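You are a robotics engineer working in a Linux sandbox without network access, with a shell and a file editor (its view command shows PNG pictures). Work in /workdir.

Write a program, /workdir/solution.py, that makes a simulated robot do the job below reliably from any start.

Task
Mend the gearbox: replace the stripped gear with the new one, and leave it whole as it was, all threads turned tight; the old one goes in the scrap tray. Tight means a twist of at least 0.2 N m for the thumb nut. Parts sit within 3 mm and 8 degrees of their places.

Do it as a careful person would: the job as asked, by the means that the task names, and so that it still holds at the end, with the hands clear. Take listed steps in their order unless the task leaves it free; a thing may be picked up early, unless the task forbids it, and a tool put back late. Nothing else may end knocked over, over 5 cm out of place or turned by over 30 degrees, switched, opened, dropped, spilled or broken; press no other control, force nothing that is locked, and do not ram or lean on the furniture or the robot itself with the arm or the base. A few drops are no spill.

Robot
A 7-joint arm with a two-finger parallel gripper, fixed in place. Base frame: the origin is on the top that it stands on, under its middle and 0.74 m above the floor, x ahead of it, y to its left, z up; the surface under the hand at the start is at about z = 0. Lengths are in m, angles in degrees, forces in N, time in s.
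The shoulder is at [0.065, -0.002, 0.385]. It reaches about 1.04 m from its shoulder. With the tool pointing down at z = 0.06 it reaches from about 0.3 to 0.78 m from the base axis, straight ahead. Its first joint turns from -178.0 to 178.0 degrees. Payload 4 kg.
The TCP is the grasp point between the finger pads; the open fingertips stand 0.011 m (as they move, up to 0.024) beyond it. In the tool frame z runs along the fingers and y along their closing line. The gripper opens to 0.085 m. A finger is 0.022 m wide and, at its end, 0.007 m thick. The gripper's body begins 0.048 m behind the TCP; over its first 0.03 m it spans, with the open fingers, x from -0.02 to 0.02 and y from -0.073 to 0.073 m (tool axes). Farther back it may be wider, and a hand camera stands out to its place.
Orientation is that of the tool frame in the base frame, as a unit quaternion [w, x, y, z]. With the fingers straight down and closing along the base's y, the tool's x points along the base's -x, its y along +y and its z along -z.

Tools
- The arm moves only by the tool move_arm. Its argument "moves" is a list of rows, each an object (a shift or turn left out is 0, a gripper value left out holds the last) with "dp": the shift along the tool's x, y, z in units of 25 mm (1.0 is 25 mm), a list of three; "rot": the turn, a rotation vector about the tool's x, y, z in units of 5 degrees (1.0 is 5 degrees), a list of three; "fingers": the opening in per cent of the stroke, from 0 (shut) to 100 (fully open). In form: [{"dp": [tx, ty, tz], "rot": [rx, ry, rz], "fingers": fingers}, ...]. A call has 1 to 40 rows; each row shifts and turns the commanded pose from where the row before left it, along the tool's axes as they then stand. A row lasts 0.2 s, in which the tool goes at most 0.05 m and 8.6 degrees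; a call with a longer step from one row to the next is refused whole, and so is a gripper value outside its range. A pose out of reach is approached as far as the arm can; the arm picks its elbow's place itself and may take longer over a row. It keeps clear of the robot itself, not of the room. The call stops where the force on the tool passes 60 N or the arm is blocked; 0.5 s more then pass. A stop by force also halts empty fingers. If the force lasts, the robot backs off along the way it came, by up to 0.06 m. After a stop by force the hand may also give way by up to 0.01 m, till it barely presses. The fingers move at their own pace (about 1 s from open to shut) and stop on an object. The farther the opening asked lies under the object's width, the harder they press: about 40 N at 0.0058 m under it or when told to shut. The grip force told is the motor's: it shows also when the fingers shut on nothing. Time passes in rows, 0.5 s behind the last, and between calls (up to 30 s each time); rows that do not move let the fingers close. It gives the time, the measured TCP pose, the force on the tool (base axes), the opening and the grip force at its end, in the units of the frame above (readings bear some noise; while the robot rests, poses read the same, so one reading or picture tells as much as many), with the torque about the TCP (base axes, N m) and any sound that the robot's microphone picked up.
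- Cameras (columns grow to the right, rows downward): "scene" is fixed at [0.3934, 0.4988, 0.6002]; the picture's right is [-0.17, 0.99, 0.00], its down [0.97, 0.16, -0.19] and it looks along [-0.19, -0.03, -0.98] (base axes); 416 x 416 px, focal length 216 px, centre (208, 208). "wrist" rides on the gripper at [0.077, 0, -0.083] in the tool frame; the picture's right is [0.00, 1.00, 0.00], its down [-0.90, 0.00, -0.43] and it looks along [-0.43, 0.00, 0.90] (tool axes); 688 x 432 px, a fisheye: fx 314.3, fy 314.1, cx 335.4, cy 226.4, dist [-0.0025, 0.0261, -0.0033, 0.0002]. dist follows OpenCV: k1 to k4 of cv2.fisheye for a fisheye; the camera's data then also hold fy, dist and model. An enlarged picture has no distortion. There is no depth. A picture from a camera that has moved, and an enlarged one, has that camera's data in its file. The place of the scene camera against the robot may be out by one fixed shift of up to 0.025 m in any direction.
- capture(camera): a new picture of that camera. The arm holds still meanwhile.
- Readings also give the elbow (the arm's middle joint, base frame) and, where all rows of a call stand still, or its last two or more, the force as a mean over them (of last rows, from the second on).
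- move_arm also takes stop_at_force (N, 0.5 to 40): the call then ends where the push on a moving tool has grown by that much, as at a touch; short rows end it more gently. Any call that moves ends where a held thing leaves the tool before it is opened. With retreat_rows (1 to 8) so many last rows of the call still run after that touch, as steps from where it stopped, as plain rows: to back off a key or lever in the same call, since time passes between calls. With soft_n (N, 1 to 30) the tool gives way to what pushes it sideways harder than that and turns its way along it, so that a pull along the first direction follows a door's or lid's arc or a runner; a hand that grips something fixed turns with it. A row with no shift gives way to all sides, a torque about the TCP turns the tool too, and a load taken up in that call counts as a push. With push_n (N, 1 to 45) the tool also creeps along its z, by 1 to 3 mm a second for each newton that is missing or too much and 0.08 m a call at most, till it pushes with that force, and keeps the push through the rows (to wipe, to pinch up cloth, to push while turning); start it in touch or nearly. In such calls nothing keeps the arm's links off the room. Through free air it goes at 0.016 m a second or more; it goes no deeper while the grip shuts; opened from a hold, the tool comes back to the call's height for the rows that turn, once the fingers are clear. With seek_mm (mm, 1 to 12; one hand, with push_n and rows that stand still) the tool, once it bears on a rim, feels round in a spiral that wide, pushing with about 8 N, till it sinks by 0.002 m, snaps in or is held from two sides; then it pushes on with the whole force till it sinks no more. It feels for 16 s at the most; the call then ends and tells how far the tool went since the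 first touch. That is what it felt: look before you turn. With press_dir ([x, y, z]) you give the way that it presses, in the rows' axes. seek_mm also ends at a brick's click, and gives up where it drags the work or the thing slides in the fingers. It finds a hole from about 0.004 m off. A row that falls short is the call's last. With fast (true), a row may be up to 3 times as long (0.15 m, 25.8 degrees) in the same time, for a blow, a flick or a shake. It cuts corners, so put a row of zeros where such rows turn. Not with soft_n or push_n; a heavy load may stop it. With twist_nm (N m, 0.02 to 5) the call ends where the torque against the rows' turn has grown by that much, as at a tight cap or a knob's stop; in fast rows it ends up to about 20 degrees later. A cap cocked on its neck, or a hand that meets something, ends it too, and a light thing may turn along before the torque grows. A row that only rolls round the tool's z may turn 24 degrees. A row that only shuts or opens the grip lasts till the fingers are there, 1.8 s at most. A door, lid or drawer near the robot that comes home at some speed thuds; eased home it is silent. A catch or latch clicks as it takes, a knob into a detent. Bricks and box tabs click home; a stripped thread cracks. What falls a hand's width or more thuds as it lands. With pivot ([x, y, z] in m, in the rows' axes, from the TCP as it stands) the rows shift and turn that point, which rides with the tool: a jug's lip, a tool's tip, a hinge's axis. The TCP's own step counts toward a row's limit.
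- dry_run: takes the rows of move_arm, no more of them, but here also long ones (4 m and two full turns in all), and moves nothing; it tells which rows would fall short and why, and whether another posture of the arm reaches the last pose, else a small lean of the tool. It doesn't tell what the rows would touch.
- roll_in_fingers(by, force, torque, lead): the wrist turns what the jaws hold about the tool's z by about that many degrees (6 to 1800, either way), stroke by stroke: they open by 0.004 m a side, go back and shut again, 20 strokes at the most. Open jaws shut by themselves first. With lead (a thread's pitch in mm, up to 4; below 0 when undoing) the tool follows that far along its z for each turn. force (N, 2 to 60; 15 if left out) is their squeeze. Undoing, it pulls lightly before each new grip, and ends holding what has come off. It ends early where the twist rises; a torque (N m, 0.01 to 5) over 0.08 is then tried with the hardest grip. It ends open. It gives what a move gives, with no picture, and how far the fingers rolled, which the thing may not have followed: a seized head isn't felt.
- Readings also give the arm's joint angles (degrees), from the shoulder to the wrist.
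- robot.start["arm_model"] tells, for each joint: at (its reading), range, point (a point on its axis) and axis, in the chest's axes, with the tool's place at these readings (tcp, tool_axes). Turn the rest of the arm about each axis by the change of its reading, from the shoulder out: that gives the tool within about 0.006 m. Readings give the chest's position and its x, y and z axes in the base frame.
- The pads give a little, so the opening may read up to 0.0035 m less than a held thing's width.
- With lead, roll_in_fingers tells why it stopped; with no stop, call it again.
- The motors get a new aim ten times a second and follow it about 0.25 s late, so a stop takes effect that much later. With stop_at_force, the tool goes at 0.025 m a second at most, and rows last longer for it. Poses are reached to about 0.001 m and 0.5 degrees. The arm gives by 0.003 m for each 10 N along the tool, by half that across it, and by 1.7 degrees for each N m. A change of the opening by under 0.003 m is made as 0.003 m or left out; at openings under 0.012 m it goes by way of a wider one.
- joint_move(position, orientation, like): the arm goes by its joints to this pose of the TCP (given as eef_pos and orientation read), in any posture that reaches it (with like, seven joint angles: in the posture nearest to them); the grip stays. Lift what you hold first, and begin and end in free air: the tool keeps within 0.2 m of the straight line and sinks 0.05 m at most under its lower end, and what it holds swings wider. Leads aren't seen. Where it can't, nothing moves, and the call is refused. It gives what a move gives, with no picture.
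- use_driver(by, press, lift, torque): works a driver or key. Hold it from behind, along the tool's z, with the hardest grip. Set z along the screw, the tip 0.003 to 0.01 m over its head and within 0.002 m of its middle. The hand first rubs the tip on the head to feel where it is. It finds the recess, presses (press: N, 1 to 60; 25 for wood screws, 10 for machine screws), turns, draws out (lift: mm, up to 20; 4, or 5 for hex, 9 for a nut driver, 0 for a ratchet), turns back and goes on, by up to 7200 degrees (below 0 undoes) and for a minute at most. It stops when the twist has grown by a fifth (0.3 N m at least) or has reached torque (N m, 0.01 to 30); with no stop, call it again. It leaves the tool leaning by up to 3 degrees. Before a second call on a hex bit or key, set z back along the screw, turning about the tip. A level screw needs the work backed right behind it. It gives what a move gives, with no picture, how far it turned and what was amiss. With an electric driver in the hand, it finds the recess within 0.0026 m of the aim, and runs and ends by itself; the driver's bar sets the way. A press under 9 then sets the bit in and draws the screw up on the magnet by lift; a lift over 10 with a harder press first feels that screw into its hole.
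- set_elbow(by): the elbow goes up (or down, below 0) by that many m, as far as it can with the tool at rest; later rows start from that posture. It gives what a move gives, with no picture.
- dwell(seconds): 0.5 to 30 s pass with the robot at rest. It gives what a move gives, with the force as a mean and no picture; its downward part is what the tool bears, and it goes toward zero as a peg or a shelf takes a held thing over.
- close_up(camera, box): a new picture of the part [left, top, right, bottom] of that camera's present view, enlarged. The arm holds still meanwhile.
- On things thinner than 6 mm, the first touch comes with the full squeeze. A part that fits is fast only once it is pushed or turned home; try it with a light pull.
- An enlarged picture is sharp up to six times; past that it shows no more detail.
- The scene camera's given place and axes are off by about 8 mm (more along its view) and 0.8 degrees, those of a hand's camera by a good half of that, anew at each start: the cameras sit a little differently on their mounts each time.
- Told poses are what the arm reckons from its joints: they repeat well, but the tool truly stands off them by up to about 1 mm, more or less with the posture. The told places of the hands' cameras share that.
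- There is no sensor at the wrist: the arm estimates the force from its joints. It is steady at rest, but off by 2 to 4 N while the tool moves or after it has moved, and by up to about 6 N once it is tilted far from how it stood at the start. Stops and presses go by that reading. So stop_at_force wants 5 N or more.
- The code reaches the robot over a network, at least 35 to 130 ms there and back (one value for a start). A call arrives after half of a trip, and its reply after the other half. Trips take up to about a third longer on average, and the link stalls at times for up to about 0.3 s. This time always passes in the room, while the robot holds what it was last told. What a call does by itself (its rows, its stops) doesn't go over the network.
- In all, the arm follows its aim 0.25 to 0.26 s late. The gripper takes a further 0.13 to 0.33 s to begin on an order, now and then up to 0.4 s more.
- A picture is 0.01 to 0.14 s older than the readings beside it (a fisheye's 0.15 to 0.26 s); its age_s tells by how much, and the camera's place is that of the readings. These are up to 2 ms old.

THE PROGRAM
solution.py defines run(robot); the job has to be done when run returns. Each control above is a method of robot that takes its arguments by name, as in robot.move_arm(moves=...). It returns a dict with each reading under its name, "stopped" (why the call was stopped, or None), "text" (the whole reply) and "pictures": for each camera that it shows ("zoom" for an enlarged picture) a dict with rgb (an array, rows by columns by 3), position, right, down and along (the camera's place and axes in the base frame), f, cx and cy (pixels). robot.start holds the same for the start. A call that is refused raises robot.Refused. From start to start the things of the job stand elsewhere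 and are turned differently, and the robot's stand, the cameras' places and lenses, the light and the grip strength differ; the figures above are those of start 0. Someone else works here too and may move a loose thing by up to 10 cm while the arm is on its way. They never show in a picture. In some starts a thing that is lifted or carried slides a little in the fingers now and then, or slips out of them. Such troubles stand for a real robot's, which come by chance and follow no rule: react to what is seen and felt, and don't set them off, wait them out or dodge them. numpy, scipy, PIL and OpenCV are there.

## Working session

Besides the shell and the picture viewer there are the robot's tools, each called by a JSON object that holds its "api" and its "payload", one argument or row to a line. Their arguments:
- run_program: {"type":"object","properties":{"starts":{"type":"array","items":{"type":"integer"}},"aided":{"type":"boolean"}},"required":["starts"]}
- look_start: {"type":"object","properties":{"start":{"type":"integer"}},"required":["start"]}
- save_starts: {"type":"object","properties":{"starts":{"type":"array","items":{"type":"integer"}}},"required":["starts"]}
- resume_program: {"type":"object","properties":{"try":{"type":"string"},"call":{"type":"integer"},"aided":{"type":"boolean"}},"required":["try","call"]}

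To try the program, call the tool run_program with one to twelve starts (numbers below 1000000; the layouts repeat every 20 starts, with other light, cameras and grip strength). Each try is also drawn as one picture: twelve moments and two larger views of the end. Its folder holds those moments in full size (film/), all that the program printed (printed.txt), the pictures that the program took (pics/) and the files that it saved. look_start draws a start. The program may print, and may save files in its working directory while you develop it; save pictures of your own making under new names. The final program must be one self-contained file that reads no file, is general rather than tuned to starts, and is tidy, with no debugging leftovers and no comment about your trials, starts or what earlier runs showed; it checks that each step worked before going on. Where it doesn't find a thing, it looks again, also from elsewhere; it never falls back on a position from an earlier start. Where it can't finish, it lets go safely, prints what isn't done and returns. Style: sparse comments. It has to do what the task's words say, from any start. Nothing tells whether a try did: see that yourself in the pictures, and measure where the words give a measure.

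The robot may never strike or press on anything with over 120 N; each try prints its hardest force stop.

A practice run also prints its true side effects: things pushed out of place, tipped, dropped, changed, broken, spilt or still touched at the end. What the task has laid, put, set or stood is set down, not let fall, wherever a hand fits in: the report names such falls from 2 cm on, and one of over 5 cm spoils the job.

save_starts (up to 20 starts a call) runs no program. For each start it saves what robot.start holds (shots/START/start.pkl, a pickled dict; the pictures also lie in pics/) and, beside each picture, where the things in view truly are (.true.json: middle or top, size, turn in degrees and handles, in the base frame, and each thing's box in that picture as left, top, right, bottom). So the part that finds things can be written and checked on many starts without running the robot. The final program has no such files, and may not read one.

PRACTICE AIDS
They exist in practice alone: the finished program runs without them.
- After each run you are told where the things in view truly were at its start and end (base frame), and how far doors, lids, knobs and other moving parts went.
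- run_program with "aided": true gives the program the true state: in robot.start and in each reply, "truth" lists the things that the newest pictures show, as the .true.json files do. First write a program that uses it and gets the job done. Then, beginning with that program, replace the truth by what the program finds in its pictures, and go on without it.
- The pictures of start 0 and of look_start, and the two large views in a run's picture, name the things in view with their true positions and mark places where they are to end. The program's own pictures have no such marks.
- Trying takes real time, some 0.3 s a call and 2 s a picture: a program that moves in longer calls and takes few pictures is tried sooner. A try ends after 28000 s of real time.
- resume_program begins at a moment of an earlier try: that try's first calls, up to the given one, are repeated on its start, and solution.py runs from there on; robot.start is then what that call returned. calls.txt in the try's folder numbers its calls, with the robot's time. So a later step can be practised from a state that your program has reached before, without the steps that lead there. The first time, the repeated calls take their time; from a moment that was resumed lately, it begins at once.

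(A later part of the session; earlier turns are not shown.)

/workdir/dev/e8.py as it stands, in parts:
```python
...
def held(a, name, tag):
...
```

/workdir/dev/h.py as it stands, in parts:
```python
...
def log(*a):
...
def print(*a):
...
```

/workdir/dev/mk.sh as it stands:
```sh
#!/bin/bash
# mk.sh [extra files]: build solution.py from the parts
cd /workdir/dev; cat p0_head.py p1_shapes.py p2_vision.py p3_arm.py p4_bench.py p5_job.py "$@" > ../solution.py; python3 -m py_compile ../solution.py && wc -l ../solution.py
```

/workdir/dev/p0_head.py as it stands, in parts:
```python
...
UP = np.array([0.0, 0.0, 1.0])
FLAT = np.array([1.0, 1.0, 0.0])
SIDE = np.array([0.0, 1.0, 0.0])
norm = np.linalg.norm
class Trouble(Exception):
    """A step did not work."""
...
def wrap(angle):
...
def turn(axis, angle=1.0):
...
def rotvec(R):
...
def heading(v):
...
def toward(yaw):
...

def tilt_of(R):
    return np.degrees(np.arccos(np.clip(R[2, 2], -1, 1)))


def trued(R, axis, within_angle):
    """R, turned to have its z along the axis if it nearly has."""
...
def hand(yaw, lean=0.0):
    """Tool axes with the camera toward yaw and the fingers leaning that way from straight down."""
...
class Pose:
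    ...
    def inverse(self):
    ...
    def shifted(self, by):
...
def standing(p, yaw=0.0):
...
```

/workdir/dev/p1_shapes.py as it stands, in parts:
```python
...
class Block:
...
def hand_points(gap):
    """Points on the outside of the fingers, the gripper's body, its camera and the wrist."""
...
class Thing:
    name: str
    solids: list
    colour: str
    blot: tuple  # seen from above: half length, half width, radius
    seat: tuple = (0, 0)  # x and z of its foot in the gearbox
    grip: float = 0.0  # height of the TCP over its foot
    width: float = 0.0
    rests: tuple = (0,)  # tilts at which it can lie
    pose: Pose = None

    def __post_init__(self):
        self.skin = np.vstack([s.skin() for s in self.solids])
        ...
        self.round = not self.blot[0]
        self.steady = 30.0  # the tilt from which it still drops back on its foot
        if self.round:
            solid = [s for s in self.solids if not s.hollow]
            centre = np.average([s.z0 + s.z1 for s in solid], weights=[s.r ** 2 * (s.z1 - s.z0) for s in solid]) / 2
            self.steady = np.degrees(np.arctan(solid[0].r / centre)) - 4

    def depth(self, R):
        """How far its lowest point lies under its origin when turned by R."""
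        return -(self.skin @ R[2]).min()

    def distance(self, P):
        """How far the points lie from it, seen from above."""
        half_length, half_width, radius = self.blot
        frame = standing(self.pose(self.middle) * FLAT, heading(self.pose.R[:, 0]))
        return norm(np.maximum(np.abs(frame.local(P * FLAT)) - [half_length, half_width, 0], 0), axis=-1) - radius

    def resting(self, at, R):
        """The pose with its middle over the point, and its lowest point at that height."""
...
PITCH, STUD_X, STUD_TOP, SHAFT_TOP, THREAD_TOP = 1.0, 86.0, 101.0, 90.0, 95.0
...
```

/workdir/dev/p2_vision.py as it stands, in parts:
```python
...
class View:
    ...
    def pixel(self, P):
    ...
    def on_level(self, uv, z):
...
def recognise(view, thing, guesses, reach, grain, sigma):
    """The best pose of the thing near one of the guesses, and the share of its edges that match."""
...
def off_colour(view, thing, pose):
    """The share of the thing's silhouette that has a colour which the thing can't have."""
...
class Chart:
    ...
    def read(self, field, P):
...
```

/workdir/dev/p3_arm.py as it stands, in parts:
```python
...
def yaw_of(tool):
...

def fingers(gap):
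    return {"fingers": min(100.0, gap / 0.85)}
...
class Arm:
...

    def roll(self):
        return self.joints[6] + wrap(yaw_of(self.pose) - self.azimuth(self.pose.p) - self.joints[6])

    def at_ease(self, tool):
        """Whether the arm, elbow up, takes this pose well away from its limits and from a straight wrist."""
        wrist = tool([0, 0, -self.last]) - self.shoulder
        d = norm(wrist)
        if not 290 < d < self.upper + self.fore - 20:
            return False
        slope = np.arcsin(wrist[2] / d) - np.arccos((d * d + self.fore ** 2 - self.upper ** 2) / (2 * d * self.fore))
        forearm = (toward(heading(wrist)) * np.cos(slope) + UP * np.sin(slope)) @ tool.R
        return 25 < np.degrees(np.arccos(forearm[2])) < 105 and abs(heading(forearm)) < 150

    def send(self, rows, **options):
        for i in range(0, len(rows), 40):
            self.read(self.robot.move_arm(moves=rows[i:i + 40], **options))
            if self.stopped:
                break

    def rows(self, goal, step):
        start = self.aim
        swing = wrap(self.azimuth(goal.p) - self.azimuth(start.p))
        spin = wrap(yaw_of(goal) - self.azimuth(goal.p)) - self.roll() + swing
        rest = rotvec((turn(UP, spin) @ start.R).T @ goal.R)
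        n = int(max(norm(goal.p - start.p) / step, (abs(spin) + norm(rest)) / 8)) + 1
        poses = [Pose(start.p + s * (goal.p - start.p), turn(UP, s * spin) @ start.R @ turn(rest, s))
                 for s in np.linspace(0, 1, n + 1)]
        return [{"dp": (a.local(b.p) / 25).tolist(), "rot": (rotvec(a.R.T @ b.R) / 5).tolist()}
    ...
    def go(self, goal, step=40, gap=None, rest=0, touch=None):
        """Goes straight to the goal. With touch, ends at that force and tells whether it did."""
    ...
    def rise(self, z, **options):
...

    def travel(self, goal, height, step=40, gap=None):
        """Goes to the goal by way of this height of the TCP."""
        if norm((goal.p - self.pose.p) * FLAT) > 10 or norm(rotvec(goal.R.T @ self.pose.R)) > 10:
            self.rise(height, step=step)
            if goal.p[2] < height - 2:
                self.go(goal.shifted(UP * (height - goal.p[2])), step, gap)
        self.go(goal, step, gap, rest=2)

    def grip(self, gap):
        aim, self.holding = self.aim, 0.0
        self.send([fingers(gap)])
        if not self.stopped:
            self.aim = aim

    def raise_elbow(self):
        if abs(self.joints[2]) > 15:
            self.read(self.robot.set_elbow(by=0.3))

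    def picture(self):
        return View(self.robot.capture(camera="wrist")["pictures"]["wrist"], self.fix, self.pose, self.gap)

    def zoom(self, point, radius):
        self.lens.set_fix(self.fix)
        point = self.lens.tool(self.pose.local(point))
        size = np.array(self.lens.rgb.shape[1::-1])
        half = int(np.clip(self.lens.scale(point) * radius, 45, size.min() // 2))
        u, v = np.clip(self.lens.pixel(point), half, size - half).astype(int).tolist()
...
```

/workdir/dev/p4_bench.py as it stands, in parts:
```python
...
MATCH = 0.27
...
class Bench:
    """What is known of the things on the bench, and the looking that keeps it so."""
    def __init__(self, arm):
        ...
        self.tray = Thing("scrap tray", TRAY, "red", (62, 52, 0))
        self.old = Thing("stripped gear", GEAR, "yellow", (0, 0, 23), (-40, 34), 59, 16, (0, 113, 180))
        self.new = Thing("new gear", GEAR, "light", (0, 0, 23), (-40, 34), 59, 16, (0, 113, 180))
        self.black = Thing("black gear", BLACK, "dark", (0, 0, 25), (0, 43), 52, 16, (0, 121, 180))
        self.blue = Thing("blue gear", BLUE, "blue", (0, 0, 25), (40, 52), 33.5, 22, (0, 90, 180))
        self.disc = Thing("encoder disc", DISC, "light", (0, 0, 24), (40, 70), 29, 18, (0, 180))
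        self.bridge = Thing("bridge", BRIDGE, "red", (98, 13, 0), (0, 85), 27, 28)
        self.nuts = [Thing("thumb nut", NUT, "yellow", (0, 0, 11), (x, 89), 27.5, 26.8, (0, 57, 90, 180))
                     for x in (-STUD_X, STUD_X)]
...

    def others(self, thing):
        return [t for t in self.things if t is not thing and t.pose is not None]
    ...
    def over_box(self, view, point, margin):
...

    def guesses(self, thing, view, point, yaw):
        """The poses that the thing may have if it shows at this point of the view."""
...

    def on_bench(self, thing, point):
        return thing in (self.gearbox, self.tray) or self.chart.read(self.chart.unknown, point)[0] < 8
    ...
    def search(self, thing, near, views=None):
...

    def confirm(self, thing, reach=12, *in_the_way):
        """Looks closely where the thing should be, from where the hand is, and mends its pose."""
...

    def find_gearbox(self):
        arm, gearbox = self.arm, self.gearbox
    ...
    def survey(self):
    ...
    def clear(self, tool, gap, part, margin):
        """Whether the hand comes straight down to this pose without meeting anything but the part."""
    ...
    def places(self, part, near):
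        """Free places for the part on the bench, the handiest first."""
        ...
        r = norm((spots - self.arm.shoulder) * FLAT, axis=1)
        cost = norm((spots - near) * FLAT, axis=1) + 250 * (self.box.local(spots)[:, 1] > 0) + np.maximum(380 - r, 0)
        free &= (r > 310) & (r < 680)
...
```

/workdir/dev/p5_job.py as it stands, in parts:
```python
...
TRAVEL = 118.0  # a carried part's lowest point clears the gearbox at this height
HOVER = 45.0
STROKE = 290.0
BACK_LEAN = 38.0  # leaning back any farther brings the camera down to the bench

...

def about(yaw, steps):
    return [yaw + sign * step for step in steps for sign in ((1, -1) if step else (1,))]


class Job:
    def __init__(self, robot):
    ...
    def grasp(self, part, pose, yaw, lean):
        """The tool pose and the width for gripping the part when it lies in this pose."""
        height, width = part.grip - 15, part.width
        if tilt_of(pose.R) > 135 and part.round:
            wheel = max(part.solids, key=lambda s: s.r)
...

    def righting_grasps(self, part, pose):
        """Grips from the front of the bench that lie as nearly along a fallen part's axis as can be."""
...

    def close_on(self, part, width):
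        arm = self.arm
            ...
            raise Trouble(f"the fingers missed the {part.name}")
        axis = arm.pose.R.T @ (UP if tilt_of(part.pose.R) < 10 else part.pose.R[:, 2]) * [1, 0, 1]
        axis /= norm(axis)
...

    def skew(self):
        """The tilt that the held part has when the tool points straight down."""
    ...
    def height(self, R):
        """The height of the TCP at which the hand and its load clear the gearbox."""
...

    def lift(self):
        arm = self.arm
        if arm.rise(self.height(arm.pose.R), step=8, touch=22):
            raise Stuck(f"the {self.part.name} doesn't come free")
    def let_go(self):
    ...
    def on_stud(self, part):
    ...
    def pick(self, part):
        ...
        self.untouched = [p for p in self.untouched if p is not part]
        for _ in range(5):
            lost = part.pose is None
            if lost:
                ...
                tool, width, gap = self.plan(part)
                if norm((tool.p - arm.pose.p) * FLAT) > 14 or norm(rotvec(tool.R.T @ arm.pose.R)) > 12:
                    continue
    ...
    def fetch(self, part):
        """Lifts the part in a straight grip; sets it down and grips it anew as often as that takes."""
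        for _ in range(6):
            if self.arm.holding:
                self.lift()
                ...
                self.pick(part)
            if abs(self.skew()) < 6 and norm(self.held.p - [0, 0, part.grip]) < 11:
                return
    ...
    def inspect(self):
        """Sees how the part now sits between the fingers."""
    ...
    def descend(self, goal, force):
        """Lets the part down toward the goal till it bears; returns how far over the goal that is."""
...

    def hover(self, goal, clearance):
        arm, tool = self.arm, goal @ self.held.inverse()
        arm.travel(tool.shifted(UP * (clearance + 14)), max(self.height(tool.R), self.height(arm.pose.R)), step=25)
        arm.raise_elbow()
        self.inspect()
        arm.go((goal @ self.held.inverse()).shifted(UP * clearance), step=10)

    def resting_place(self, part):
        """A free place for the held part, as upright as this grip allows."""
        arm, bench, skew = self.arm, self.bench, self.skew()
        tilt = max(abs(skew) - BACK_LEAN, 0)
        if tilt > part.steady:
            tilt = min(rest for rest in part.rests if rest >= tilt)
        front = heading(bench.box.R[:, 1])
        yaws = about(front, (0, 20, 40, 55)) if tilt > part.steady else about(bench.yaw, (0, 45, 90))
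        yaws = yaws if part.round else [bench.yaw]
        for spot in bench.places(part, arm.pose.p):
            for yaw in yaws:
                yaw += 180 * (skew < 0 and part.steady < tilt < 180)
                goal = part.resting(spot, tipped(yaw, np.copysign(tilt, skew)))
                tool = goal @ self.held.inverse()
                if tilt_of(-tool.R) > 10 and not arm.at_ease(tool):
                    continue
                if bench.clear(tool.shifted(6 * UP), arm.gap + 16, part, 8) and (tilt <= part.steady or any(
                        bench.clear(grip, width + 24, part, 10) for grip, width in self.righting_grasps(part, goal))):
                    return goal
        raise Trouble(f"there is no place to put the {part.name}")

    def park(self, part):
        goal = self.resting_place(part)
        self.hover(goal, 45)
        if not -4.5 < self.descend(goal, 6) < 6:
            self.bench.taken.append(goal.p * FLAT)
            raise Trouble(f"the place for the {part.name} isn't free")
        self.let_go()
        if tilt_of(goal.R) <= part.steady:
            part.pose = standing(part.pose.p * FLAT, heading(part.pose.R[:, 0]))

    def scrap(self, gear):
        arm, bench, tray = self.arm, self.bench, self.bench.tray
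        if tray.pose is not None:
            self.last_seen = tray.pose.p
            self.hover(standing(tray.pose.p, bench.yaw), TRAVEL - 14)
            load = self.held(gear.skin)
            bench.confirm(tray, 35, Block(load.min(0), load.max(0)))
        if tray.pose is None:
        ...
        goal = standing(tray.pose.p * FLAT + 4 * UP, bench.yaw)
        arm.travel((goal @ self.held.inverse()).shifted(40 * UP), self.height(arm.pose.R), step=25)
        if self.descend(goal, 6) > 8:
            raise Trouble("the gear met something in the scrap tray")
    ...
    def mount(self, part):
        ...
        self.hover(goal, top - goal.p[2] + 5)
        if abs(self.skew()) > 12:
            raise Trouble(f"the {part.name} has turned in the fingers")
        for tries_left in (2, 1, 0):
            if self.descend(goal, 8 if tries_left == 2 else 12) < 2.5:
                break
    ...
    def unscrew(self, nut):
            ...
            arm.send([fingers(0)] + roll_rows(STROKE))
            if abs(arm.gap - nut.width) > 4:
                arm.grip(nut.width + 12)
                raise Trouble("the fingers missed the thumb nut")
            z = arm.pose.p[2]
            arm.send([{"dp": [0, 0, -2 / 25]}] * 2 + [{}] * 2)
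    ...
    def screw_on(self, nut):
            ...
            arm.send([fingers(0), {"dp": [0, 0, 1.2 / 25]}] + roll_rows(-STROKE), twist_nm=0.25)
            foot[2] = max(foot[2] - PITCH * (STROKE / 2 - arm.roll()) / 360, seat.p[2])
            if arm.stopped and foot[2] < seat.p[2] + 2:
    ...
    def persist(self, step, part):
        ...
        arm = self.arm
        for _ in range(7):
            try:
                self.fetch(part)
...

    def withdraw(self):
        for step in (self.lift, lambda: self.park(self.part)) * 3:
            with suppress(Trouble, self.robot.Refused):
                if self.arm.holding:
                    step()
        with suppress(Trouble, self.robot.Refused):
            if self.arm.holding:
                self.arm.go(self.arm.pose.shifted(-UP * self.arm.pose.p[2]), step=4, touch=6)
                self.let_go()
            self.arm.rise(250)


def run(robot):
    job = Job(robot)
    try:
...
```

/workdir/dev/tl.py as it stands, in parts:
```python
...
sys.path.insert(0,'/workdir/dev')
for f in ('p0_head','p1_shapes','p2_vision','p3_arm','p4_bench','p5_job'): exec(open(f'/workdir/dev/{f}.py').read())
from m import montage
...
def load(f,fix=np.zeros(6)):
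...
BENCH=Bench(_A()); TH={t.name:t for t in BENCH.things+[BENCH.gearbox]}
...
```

```bash
cd /workdir && mkdir -p bak && cp -r dev bak/dev_013 && python3 - <<'EOF'
import re
def sub(f, a, b, n=1):
    s = open(f).read(); assert s.count(a) >= 1, (f, a[:60]); open(f, 'w').write(s.replace(a, b) if n == 0 else s.replace(a, b, n))
def between(f, a, b, new):
    s = open(f).read(); i = s.index(a); j = s.index(b, i); open(f, 'w').write(s[:i] + new + s[j:])
P1, P3, P4, P5 = ('dev/p%s.py' % n for n in ('1_shapes', '3_arm', '4_bench', '5_job'))

sub(P1, "    rests: tuple = (0,)  # tilts at which it can lie\n", "")
between(P1, "        self.steady = 30.0", "    def depth(self, R):", '''        if self.round:
            solid = [s for s in self.solids if not s.hollow]
            centre = np.average([s.z0 + s.z1 for s in solid], weights=[s.r ** 2 * (s.z1 - s.z0) for s in solid]) / 2
            self.energy = [self.depth(turn(SIDE, tilt)) + centre * np.cos(np.radians(tilt)) for tilt in range(181)]
            self.rests = sorted({self.settle(tilt) for tilt in range(181)})

    def settle(self, tilt):
        """The tilt at which it comes to lie when let go at this one."""
        if not self.round:
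            return 0
        tilt = min(int(tilt), 180)
        lowest = min((tilt, max(tilt - 1, 0), min(tilt + 1, 180)), key=self.energy.__getitem__)
        return tilt if lowest == tilt else self.settle(lowest)

''')
for a in (", (0, 113, 180))", ", (0, 121, 180))", ", (0, 90, 180))", ", (0, 180))", ", (0, 57, 90, 180))"):
    sub(P4, a, ")", 0)
sub(P4, '''27.5, 26.8)
                     for x in''', '''27.5, 26.8) for x in''')

sub(P3, '''def fingers(gap):''', '''def upright(tool):
    return Pose(tool.p, hand(yaw_of(tool)))


def fingers(gap):''')
between(P3, "    def roll(self):", "    def send(self", '''    def roll(self):
        wound = self.joints[4] + self.joints[6]
        return wound + wrap(yaw_of(self.pose) - self.azimuth(self.pose.p) - wound)

    def posture(self, tool):
        """The joint angles for this pose with the elbow straight up."""
        wrist, u, f = tool([0, 0, -self.last]) - self.shoulder, self.upper, self.fore
        bend = np.arccos(np.clip((wrist @ wrist - u * u - f * f) / (2 * u * f), -1, 1))
        pitch = np.arctan2(norm(wrist[:2]), wrist[2]) - np.arctan2(f * np.sin(bend), u + f * np.cos(bend))
        pitch, bend = np.degrees([pitch, bend])
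        R = (turn(UP, heading(wrist)) @ turn(SIDE, pitch + bend)).T @ tool.R
        return np.array([heading(wrist), pitch, 0, bend, -heading(R[:, 2]), tilt_of(R), heading(R[2])])

    def steep(self, tool):
        return tilt_of(-tool.R) > 30 and self.distance(tool.p) < 690

    def at_ease(self, tool):
        """Whether the arm comes down to this pose well away from its limits and from a straight wrist."""
        above, level = tool.shifted(120 * UP), upright(tool).R
        way = [tool, above] + [Pose(above.p, level @ turn(rotvec(level.T @ tool.R), share))
                               for share in (0, 0.2, 0.4, 0.7) if self.steep(tool)]
        q = np.abs([self.posture(pose) for pose in way])
        if tilt_of(-tool.R) < 10:
            return q[1, 3] > 15 and abs(wrap(yaw_of(tool) - self.azimuth(tool.p))) < 150
        return ((q >= [0, 0, 0, 20, 0, 18, 0]) & (q < [170, 112, 1, 138, 110, 105, 140])).all()

''')
between(P3, "    def travel(self", "    def grip(self", '''    def travel(self, goal, height, step=40, gap=None):
        """Goes to the goal by way of this height of the TCP; leans steeply only on the spot."""
        if norm((goal.p - self.pose.p) * FLAT) > 10 or norm(rotvec(goal.R.T @ self.pose.R)) > 10:
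            self.rise(height, step=step)
            if self.steep(self.aim):
                self.go(upright(self.aim))
            self.untwist()
            above = goal.shifted(UP * max(height - goal.p[2], 0))
            if self.steep(goal):
                self.go(upright(above), step, gap)
                self.raise_elbow()
            if goal.p[2] < height - 2:
                self.go(above, step, gap)
        self.go(goal, step, gap, rest=2)

    def untwist(self):
        """Turns a flipped forearm back, at a pose where the wrist is nearly straight and the hand hardly swings."""
        if abs(self.joints[4]) > 110:
            azimuth = self.azimuth(self.pose.p)
            tool = Pose(self.shoulder * FLAT + toward(azimuth) * 450 + UP * 300, hand(azimuth, 28))
            self.rise(300)
            self.send(self.rows(tool, 25))
            self.read(self.robot.joint_move(position=(tool.p / 1000).tolist(), like=self.posture(tool).tolist(),
                                            orientation=np.roll(Rotation.from_matrix(tool.R).as_quat(), 1).tolist()))

''')

# bench
between(P4, "    def guesses(self", "    def on_bench(self", '''    def guesses(self, thing, view, point, yaw=0.0):
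        """The poses that the thing may have if it shows at this point of the view."""
        if thing is self.gearbox:
            return [standing(point * FLAT, yaw + turned) for turned in (0, -2.5, 2.5, -5, 5)]
        if thing.round:
            turns = thing.stances()
        else:
            turns = [turn(UP, yaw + across + turned) for turned in (0, -2.5, 2.5, -5, 5)
                     for across in ((0, 90) if thing is self.tray else (0,))]
        levels = [0, 33, 60, 88] if self.surveyed and thing is not self.tray and self.over_box(view, point, 25) else [0]
        return [thing.resting(view.on_level(view.pixel(point), z + min(thing.middle[2], 12)) * FLAT + UP * z, R)
                for z in levels for R in turns]

''')
sub(P1, '''    def depth(self, R):''', '''    def stances(self):
        """The ways in which a round thing can lie on the level."""
        return [turn(UP, yaw) @ turn(SIDE, tilt) for tilt in self.rests
                for yaw in (range(0, 360, 15) if tilt % 180 else [0])]

    def depth(self, R):''')
between(P4, "    def confirm(self", "    def find_gearbox", '''    def confirm(self, thing, reach=12, in_the_way=(), fallen=False):
        """Looks closely where the thing should be, from where the hand is, and mends its pose."""
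        pose, middle = thing.pose, thing.pose(thing.middle)
        close = self.arm.zoom(middle, thing.radius + reach + 3)
        close.blocks += in_the_way
        guesses = [pose] if thing.round else [Pose(pose.p, turn(UP, a) @ pose.R) for a in (0, -2, 2, -4, 4)]
        if fallen and thing.round:
            level = pose.p[2] - thing.depth(pose.R)
            guesses += [thing.resting(middle * FLAT + UP * level * (level > 8), R) for R in thing.stances()]
        pose, share = recognise(close, thing, guesses, reach, 0.8, [5, 5, 3, 5, 5, 3])
        seen = share > MATCH and off_colour(close, thing, pose) < 0.3
        thing.pose = Pose(pose.p, trued(trued(pose.R, UP, 4), -UP, 8)) if seen else None
        return seen

''')
sub(P4, "np.maximum(380 - r, 0)", "2 * np.maximum(400 - r, 0)")

# job
between(P5, "BACK_LEAN = ", "def about(", '''BACK_LEAN, FORE_LEAN = 38.0, 70.0  # leaning any farther brings the camera or the gripper down to the bench


def tipped(yaw, tilt):
    return turn(UP, yaw) @ turn(SIDE, -tilt)


def skew(R):
    """The tilt that a part, held with these axes in the tool frame, has when the tool points straight down."""
    return np.degrees(np.arctan2(-R[0, 2], -R[2, 2]))


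def least_tilt(R):
    """The tilt nearest to upright that a part so held can be given by leaning the hand."""
    return min((wrap(skew(R) + lean) for lean in (np.clip(-skew(R), -BACK_LEAN, FORE_LEAN), FORE_LEAN)), key=abs)


''')
sub(P5, "        if tilt_of(pose.R) > 135 and part.round:", "        if part.round and tilt_of(pose.R) > (135 if part.middle[2] > 15 else 70):")
between(P5, "    def righting_grasps(", "    def close_on(", '''    def grips(self, part, pose):
        """The yaws and leans with which to grip the part, the best first."""
        tilt, azimuth, r = tilt_of(pose.R), self.arm.azimuth(pose.p), self.arm.distance(pose.p)
        lean = 0 if 250 < r < 700 else np.degrees(np.arcsin(np.clip((r - np.clip(r, 290, 675)) / 320, -0.5, 0.7)))
        if not part.round:
            return [(azimuth + wrap(2 * (heading(pose.R[:, 0]) - azimuth)) / 2, lean)] * (tilt < 35)
        if tilt < 10:
            return [(yaw, lean) for yaw in (about(azimuth, (0, 15, 30)) if lean else self.bench.yaws(135))]

        def cost(grip):
            R = hand(*grip).T @ pose.R
            return 20 * (abs(skew(R)) > 5) + abs(least_tilt(R)) + 0.3 * abs(grip[1]) + abs(wrap(grip[0] - azimuth)) / 20

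        yaws = about(azimuth, range(0, 135, 15)) if tilt > 165 else [heading(side * pose.R[:, 2]) for side in (1, -1)]
        leans = {0, 20, -20, 35, -min(tilt, BACK_LEAN), min(tilt, FORE_LEAN - 5)}
        return sorted(((yaw, lean) for yaw in yaws for lean in leans), key=cost)

    def plan(self, part, pose):
        """The best free way to grip the part: tool pose, width and opening."""
        grasps = [self.grasp(part, pose, yaw, lean) for yaw, lean in self.grips(part, pose)]
        grasps = [grasp for grasp in grasps if tilt_of(pose.R) < 10 or self.arm.at_ease(grasp[0])]
        for margin, spare in ((5, 24), (2, 14), (0, 8)):
            for tool, width in grasps:
                if self.bench.clear(tool, min(width + spare, 85), part, margin):
                    return tool, width, width + spare
        raise Trouble(f"there is no way to grip the {part.name}")

''')
between(P5, "    def skew(self):", "    def lift(self):", '''    def height(self, *others):
        """The height of the TCP at which the hand and its load clear the gearbox, also with these other axes."""
        depths = [self.part.depth(R @ self.held.R) - R[2] @ self.held.p
                  for R in (self.arm.pose.R, *others) if self.arm.holding]
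        return TRAVEL + max([26] + depths)

''')
sub(P5, "self.height(arm.pose.R), step=8", "self.height(), step=8")
sub(P5, "self.height(arm.pose.R), step=25)\n        if self.descend", "self.height(), step=25)\n        if self.descend")
sub(P5, "max(self.height(tool.R), self.height(arm.pose.R)), step=25", "self.height(tool.R, hand(0)), step=25")
between(P5, "        for _ in range(5):\n            lost", "                if norm((tool.p - arm.pose.p)", '''        fallen = False
        for _ in range(6):
            lost = part.pose is None
            fallen |= lost
            if lost:
                bench.search(part, self.last_seen)
            self.last_seen = part.pose(part.middle)
            if self.on_stud(part):
                self.unscrew(part)
                return self.lift()
            tool, width, gap = self.plan(part, part.pose)
            arm.travel(tool.shifted(UP * HOVER), self.height(), gap=gap)
            arm.raise_elbow()
            if not known:
                if not bench.confirm(part, fallen=fallen):
                    bench.mistaken += [self.last_seen] * lost
                    continue
                tool, width, gap = self.plan(part, part.pose)
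''')
sub(P5, "if abs(self.skew()) < 6 and", "if abs(skew(self.held.R)) < 6 and")
sub(P5, "if abs(self.skew()) > 12:", "if abs(skew(self.held.R)) > 12:")
between(P5, "    def hover(self", "    def scrap(self", '''    def hover(self, goal, clearance):
        """Brings the part over the goal and looks at it; tells whether it has kept its angle in the fingers."""
        arm, tool, before = self.arm, goal @ self.held.inverse(), skew(self.held.R)
        arm.travel(tool.shifted(UP * (clearance + 14)), self.height(tool.R, hand(0)), step=25)
        arm.raise_elbow()
        self.inspect()
        return abs(wrap(skew(self.held.R) - before)) < 4

    def can_right(self, part, pose):
        """Whether the part, lying so, can be gripped in a way that brings it nearer to upright."""
        with suppress(Trouble):
            tool = self.plan(part, pose)[0]
            return part.settle(abs(least_tilt(tool.R.T @ pose.R)) + 5) < tilt_of(pose.R) - 10
        return False

    def resting_place(self, part):
        """A free place for the held part, as upright as this grip allows, and the tilt that it will take there."""
        arm, bench, tilt = self.arm, self.bench, least_tilt(self.held.R)
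        rest = part.settle(abs(tilt) + 5)
        spots = bench.places(part, arm.pose.p)
        for spot in spots if abs(skew(self.held.R)) < 25 else spots[::4]:
            for yaw in bench.yaws(120) if part.round else [bench.yaw]:
                goal = part.resting(spot, tipped(yaw, np.copysign(max(abs(tilt), rest), tilt)))
                tool = goal @ self.held.inverse()
                if (arm.at_ease(tool) and bench.clear(tool.shifted(6 * UP), arm.gap + 16, part, 8) and (
                        not rest or self.can_right(part, part.resting(spot, tipped(yaw, np.copysign(rest, tilt)))))):
                    return goal, rest
        raise Trouble(f"there is no place to put the {part.name}")

    def park(self, part):
        goal, rest = self.resting_place(part)
        if not self.hover(goal, 45):
            goal, rest = self.resting_place(part)
        self.arm.travel((goal @ self.held.inverse()).shifted(UP * 45), self.height(hand(0)), step=10)
        if not -4.5 < self.descend(goal, 6) < 7:
            self.bench.taken.append(goal.p * FLAT)
            raise Trouble(f"the place for the {part.name} isn't free")
        self.let_go()
        self.last_seen = part.pose.p
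        falls = rest or tilt_of(goal.R) > 10
        part.pose = None if falls else standing(part.pose.p * FLAT, heading(part.pose.R[:, 0]))

''')
sub(P5, "TRAVEL - 14)\n            load", "TRAVEL)\n            load")
sub(P5, "Block(load.min(0), load.max(0)))", "[Block(load.min(0), load.max(0))])")
sub(P5, '''            raise Trouble(f"the {part.name} has turned in the fingers")
''', '''            raise Trouble(f"the {part.name} has turned in the fingers")
        arm.go((goal @ self.held.inverse()).shifted(UP * (top - goal.p[2] + 5)), step=10)
''')
sub(P5, '''            foot[2] = max(foot[2] - PITCH''', '''            self.check_grip(nut)
            foot[2] = max(foot[2] - PITCH''')
between(P5, "            if abs(arm.gap - nut.width) > 4:", "            z = arm.pose.p[2]", "            self.check_grip(nut)\n")
between(P5, "    def close_on(self", "        axis = arm.pose.R.T", '''    def check_grip(self, part, width=None):
        width = width or part.width
        if not width - 4 < self.arm.gap < width + 3:
            self.arm.grip(width + 12)
            raise Trouble(f"the fingers missed the {part.name}")

    def close_on(self, part, width):
        arm = self.arm
        arm.grip(0)
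        self.check_grip(part, width)
''')
sub(P5, "for _ in range(7):\n            try", "for _ in range(10):\n            try")
sub(P5, "for _ in range(6):\n            if self.arm.holding:", "for _ in range(7):\n            if self.arm.holding:")
between(P5, "    def withdraw(self):", "def run(robot)", '''    def withdraw(self):
        """Puts down whatever is still held, on the spot if need be, and lifts the hand clear."""
        arm = self.arm
        steps = [self.lift, lambda: self.park(self.part)] * 3
        steps += [lambda: arm.go(arm.pose.shifted(-UP * arm.pose.p[2]), step=4, touch=6), self.let_go]
        for step in steps:
            with suppress(Trouble, self.robot.Refused):
                if arm.holding:
                    step()
        with suppress(Trouble, self.robot.Refused):
            arm.rise(250)


''')
# about() moves to the head, for Bench.yaws
between(P5, "def about(", "class Job", "")
sub('dev/p0_head.py', "def tilt_of(R):", '''def about(yaw, steps):
    return [yaw + sign * step for step in steps for sign in ((1, -1) if step else (1,))]


def tilt_of(R):''')
sub(P4, "    def others(self, thing):", '''    def yaws(self, limit):
        return about(self.yaw, range(0, limit, 15))

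    def others(self, thing):''')
EOF
cat > dev/t14.py <<'EOF'
exec(open('/workdir/dev/tl.py').read())
for t in BENCH.things:
    if t.round: print(t.name, t.rests, [(a, t.settle(a)) for a in range(1,181) if t.settle(a)!=t.settle(a-1)])
class R_: start=pickle.load(open('shots/0/start.pkl','rb'))
arm=Arm(R_)
print(arm.posture(arm.pose), arm.joints, arm.roll())
def fk(q):
    R=np.eye(3); p=arm.shoulder.copy()
    R=turn(UP,q[0])@turn(SIDE,q[1]); p=p+R[:,2]*arm.upper
    R=R@turn(UP,-q[2])@turn(SIDE,q[3]); p=p+R[:,2]*arm.fore
    R=R@turn(UP,-q[4])@turn(SIDE,q[5]); p=p+R[:,2]*arm.last
    return Pose(p,R@turn(UP,-q[6]+180))
for q in ([10,40,0,100,50,60,-70],[-84,69,0,79,20,72,15]):
    T=fk(q); print(arm.posture(T), T.p, 'lean', tilt_of(-T.R), T.R[2])
for lean in (70,50,35,20,-20,-38):
    print('lean',lean)
    for r in (300,350,400,450,500,550,600,680,750):
        print(r,''.join('#' if arm.at_ease(Pose(arm.shoulder*FLAT+[r,0,25],hand(y,lean))) else '.' for y in range(0,181,15)),end='  ')
    print()
EOF
python3 dev/t14.py
```

```text
thumb nut [0, 52, 90, 180] [(33, 52), (78, 90), (116, 180)]
thumb nut [0, 52, 90, 180] [(33, 52), (78, 90), (116, 180)]
encoder disc [0, 180] [(82, 180)]
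blue gear [0, 90, 180] [(80, 90), (94, 180)]
black gear [0, 121, 180] [(71, 121), (166, 180)]
stripped gear [0, 113, 180] [(64, 113), (168, 180)]
new gear [0, 113, 180] [(64, 113), (168, 180)]
[ 69.49  28.79   0.    90.92  -0.12  60.33 110.46] [65.0, 29.2, -6.7, 90.6, 3.7, 60.5, 107.3] 110.32864200861871
[ 10.  40.   0. 100.  50.  60. -70.] [ 528.97 -125.79  237.12] lean 42.19671932314493 [ 0.31  0.6  -0.74]
[-84.  69.   0.  79.  20.  72.  15.] [  -0.96 -384.07   41.38] lean 42.637785582342914 [-0.68  0.01 -0.74]
lean 70
300 .............  350 .............  400 .............  450 .............  500 .............  550 .............  600 ......#......  680 .....#.......  750 ....#........  
lean 50
300 .............  350 .............  400 .............  450 .............  500 .............  550 .............  600 ......##.....  680 ....##.......  750 ...##........  
lean 35
300 .............  350 .............  400 .............  450 .............  500 .............  550 .....##......  600 ....#####....  680 ..#####......  750 ..###........  
lean 20
300 .............  350 .............  400 .............  450 ......#......  500 ....####.....  550 ...#####.....  600 ...######....  680 .#######.....  750 #####........  
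lean -20
300 #######......  350 ########.....  400 #########....  450 #########....  500 #########....  550 ##########...  600 ##########...  680 .....######..  750 ........###..  
lean -38
300 .............  350 #########....  400 #########....  450 #########....  500 #########....  550 ...#######...  600 ....######...  680 ......####...  750 ........###..  
```

```bash
cd /workdir && cat > dev/t15.py <<'EOF'
exec(open('/workdir/dev/tl.py').read())
class R_: start=pickle.load(open('shots/0/start.pkl','rb'))
arm=Arm(R_)
for r in (400,500,600):
  for y in (45,60,75,90,105):
    print(r,y,*[arm.posture(Pose(arm.shoulder*FLAT+[r,0,z],hand(y,l))).astype(int)[[1,3,4,5,6]] for l,z in ((0,145),(20,145),(45,145),(70,145),(70,20))])
EOF
python3 dev/t15.py
```

```text
400 45 [ 35 114   0  29  45] [ 33 127 -66  18 122] [  45  136 -104   45 -177] [  67  132  -95   70 -159] [  86  119  -97   71 -152]
400 60 [ 35 114   0  29  59] [ 35 123 -51  24 122] [ 46 125 -79  45 169] [  64  119  -76   69 -175] [  83  107  -79   67 -168]
400 75 [ 35 114   0  29  75] [ 37 117 -40  31 126] [ 48 115 -59  51 159] [ 65 106 -61  73 171] [ 82  95 -63  70 177]
400 90 [ 35 114   0  29  89] [ 38 112 -32  38 132] [ 50 104 -45  59 155] [ 67  92 -50  82 164] [ 83  82 -50  78 168]
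400 105 [ 35 114   0  29 105] [ 40 107 -25  44 138] [ 53  94 -35  68 154] [ 70  79 -41  91 159] [ 86  68 -41  88 162]
500 45 [43 94  0 41 45] [ 40 109 -42  24  92] [ 47 120 -97  41 162] [  64  119 -101   70 -175] [  83  107 -103   72 -168]
500 60 [43 94  0 41 59] [ 42 104 -36  32 102] [ 49 109 -73  47 150] [ 65 105 -81  71 169] [ 82  94 -83  70 176]
500 75 [43 94  0 41 75] [ 44  98 -31  40 112] [ 53  97 -56  56 144] [ 68  89 -65  78 158] [ 84  79 -66  76 163]
500 90 [43 94  0 41 89] [ 46  92 -26  48 121] [ 57  85 -44  67 142] [ 72  73 -54  89 150] [ 88  61 -54  86 154]
500 105 [ 43  94   0  41 105] [ 49  86 -21  55 130] [ 61  72 -35  78 143] [ 78  54 -46 102 146] [ 94  40 -46 100 147]
600 45 [54 70  0 55 45] [ 48  88 -28  34  75] [ 51 101 -86  39 140] [  65  103 -103   67  168] [  82   92 -105   68  174]
600 60 [54 70  0 55 59] [ 50  82 -28  43  89] [ 55  89 -65  49 132] [ 68  87 -82  71 154] [ 84  76 -84  70 160]
600 75 [54 70  0 55 75] [ 53  75 -25  51 101] [ 60  75 -52  62 129] [ 74  68 -67  81 143] [ 89  56 -68  80 146]
600 90 [54 70  0 55 89] [ 56  68 -22  60 112] [ 66  59 -43  76 129] [ 82  45 -58  96 133] [ 99  27 -58  97 133]
600 105 [ 54  70   0  55 105] [ 60  60 -19  69 122] [ 74  40 -36  92 130] [100   0 -59 120 115] [109   0 -55 115 124]
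```

```bash
cd /workdir && sed -i 's/\[170, 112, 1, 138, 110, 105, 140\]/[170, 112, 1, 138, 110, 105, 164]/' dev/p3_arm.py && python3 dev/t14.py | tail -12
cat > dev/x3.py <<'EOF'


# probe: how low do the camera and the body come when leaning; untwist test
def _work(self):
    bench, arm = self.bench, self.arm
    bench.find_gearbox(); bench.survey()
    spot = bench.box([0, -170, 0]); az = arm.azimuth(spot)
    front = heading(bench.box.R[:, 1])
    spot2 = spot + toward(az) * (560 - arm.distance(spot))
    jobs = [(spot, az, l) for l in (-30, -38, -45, -55)] + [(spot2, front, l) for l in (60, 70, 76)]
    for p, yaw, lean in jobs:
        tool = Pose(p + UP * 85, hand(yaw, lean))
        log('LEAN', lean, 'ease', arm.at_ease(tool.shifted(-60 * UP)), arm.posture(tool), 'model low', (tool(hand_points(27))[:, 2].min() - 85))
        try:
            arm.travel(tool, 150, gap=27)
            arm.go(tool.shifted(-80 * UP), step=4, touch=6)
            log('  TOUCH z', arm.pose.p[2], 'lean', tilt_of(-arm.pose.R))
            arm.picture()
        except Trouble as t: log('TROUBLE', t)
    arm.travel(Pose(spot + UP * 200, hand(az)), 200)
    tool = Pose(arm.shoulder * FLAT + toward(az) * 450 + UP * 300, hand(az, 28)); arm.go(tool)
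    q = arm.posture(tool); q[4:] = [170, -q[5], -170]
    arm.read(self.robot.joint_move(position=(tool.p / 1000).tolist(), like=q.tolist(), orientation=np.roll(Rotation.from_matrix(tool.R).as_quat(), 1).tolist()))
    arm.go(Pose(spot + UP * 100, hand(az)))
    arm.travel(Pose(spot2 + UP * 100, hand(az + 30)), 150)
    self.todo = []
Job.work = _work
EOF
dev/mk.sh h.py x3.py
```

```text
lean 70
300 .............  350 .............  400 .......##....  450 ......##.....  500 .....###.....  550 .....##......  600 ....###......  680 ...###.......  750 ...##........  
lean 50
300 .............  350 .............  400 .......###...  450 ......####...  500 .....####....  550 ....#####....  600 ...#####.....  680 ...###.......  750 ..###........  
lean 35
300 .............  350 .............  400 ......####...  450 .....#####...  500 ....#######..  550 ...#######...  600 ...######....  680 ..#####......  750 ..###........  
lean 20
300 .............  350 .......##....  400 .....#####...  450 ....#######..  500 ....#######..  550 ...########..  600 ...########..  680 .#######.....  750 #####........  
lean -20
300 #######......  350 ########.....  400 #########....  450 #########....  500 #########....  550 ##########...  600 ##########...  680 .....#######.  750 ........####.  
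lean -38
300 .............  350 #########....  400 #########....  450 #########....  500 #########....  550 ...#######...  600 ....######...  680 ......#####..  750 ........###..  
1352 ../solution.py
```

{"api": "run_program", "payload": {
  "starts": [3,0],
  "aided": true
}}

```text
start 3: the program ran to its end; ended at 131 s after 61 calls; force stops 0; side effects: none; picture: runs/014_start3/film.png
truly, at the start (base frame, m): new gear middle [0.292, -0.745, 0.025], turned -80.0 degrees; black gear middle [0.126, -0.5, 0.064], turned -90.0 degrees; blue gear middle [0.126, -0.54, 0.061], turned -87.0 degrees; encoder disc middle [0.126, -0.54, 0.077], turned -90.0 degrees; bearing bridge middle [0.126, -0.5, 0.093], turned -90.0 degrees; thumb nut middle [0.126, -0.414, 0.097], turned -90.0 degrees; thumb nut middle [0.126, -0.586, 0.097], turned -90.0 degrees; stripped gear middle [0.126, -0.46, 0.059], turned -90.0 degrees; scrap top [0.176, -0.23, 0.004], turned -90.0 degrees; leaflet middle [0.403, -0.416, 0.133], turned -82.0 degrees; scrap tray middle [0.176, -0.23, 0.014], turned -90.0 degrees
truly, at the end (base frame, m): new gear middle [0.292, -0.745, 0.025], turned -80.0 degrees; black gear middle [0.126, -0.5, 0.064], turned -90.0 degrees; blue gear middle [0.126, -0.54, 0.061], turned -87.0 degrees; encoder disc middle [0.126, -0.54, 0.077], turned -90.0 degrees; bearing bridge middle [0.126, -0.5, 0.093], turned -90.0 degrees; thumb nut middle [0.126, -0.414, 0.097], turned -90.0 degrees; thumb nut middle [0.126, -0.586, 0.097], turned -90.0 degrees; stripped gear middle [0.126, -0.46, 0.059], turned -90.0 degrees; scrap top [0.176, -0.23, 0.004], turned -90.0 degrees
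The gearbox is mended.

start 0: the program ran to its end; ended at 125 s after 64 calls; force stops 0; side effects: none; picture: runs/014_start0/film.png
truly, at the start (base frame, m): new gear middle [0.114, 0.255, 0.025], turned 3.0 degrees; black gear middle [0.301, 0.335, 0.064], turned -135.0 degrees; blue gear middle [0.273, 0.307, 0.061], turned -132.0 degrees; encoder disc middle [0.273, 0.307, 0.077], turned -135.0 degrees; bearing bridge middle [0.301, 0.335, 0.093], turned -135.0 degrees; thumb nut middle [0.362, 0.396, 0.097], turned -135.0 degrees; thumb nut middle [0.24, 0.274, 0.097], turned -135.0 degrees; stripped gear middle [0.33, 0.363, 0.059], turned -135.0 degrees; scrap top [0.528, 0.491, 0.004], turned -135.0 degrees; scrap tray middle [0.528, 0.491, 0.014], turned -135.0 degrees
truly, at the end (base frame, m): new gear middle [0.114, 0.255, 0.025], turned 3.0 degrees; black gear middle [0.301, 0.335, 0.064], turned -135.0 degrees; blue gear middle [0.273, 0.307, 0.061], turned -132.0 degrees; encoder disc middle [0.273, 0.307, 0.077], turned -135.0 degrees; bearing bridge middle [0.301, 0.335, 0.093], turned -135.0 degrees; thumb nut middle [0.362, 0.396, 0.097], turned -135.0 degrees; thumb nut middle [0.24, 0.274, 0.097], turned -135.0 degrees; stripped gear middle [0.33, 0.363, 0.059], turned -135.0 degrees; scrap top [0.528, 0.491, 0.004], turned -135.0 degrees; scrap tray middle [0.528, 0.491, 0.014], turned -135.0 degrees
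The gearbox is mended.
```

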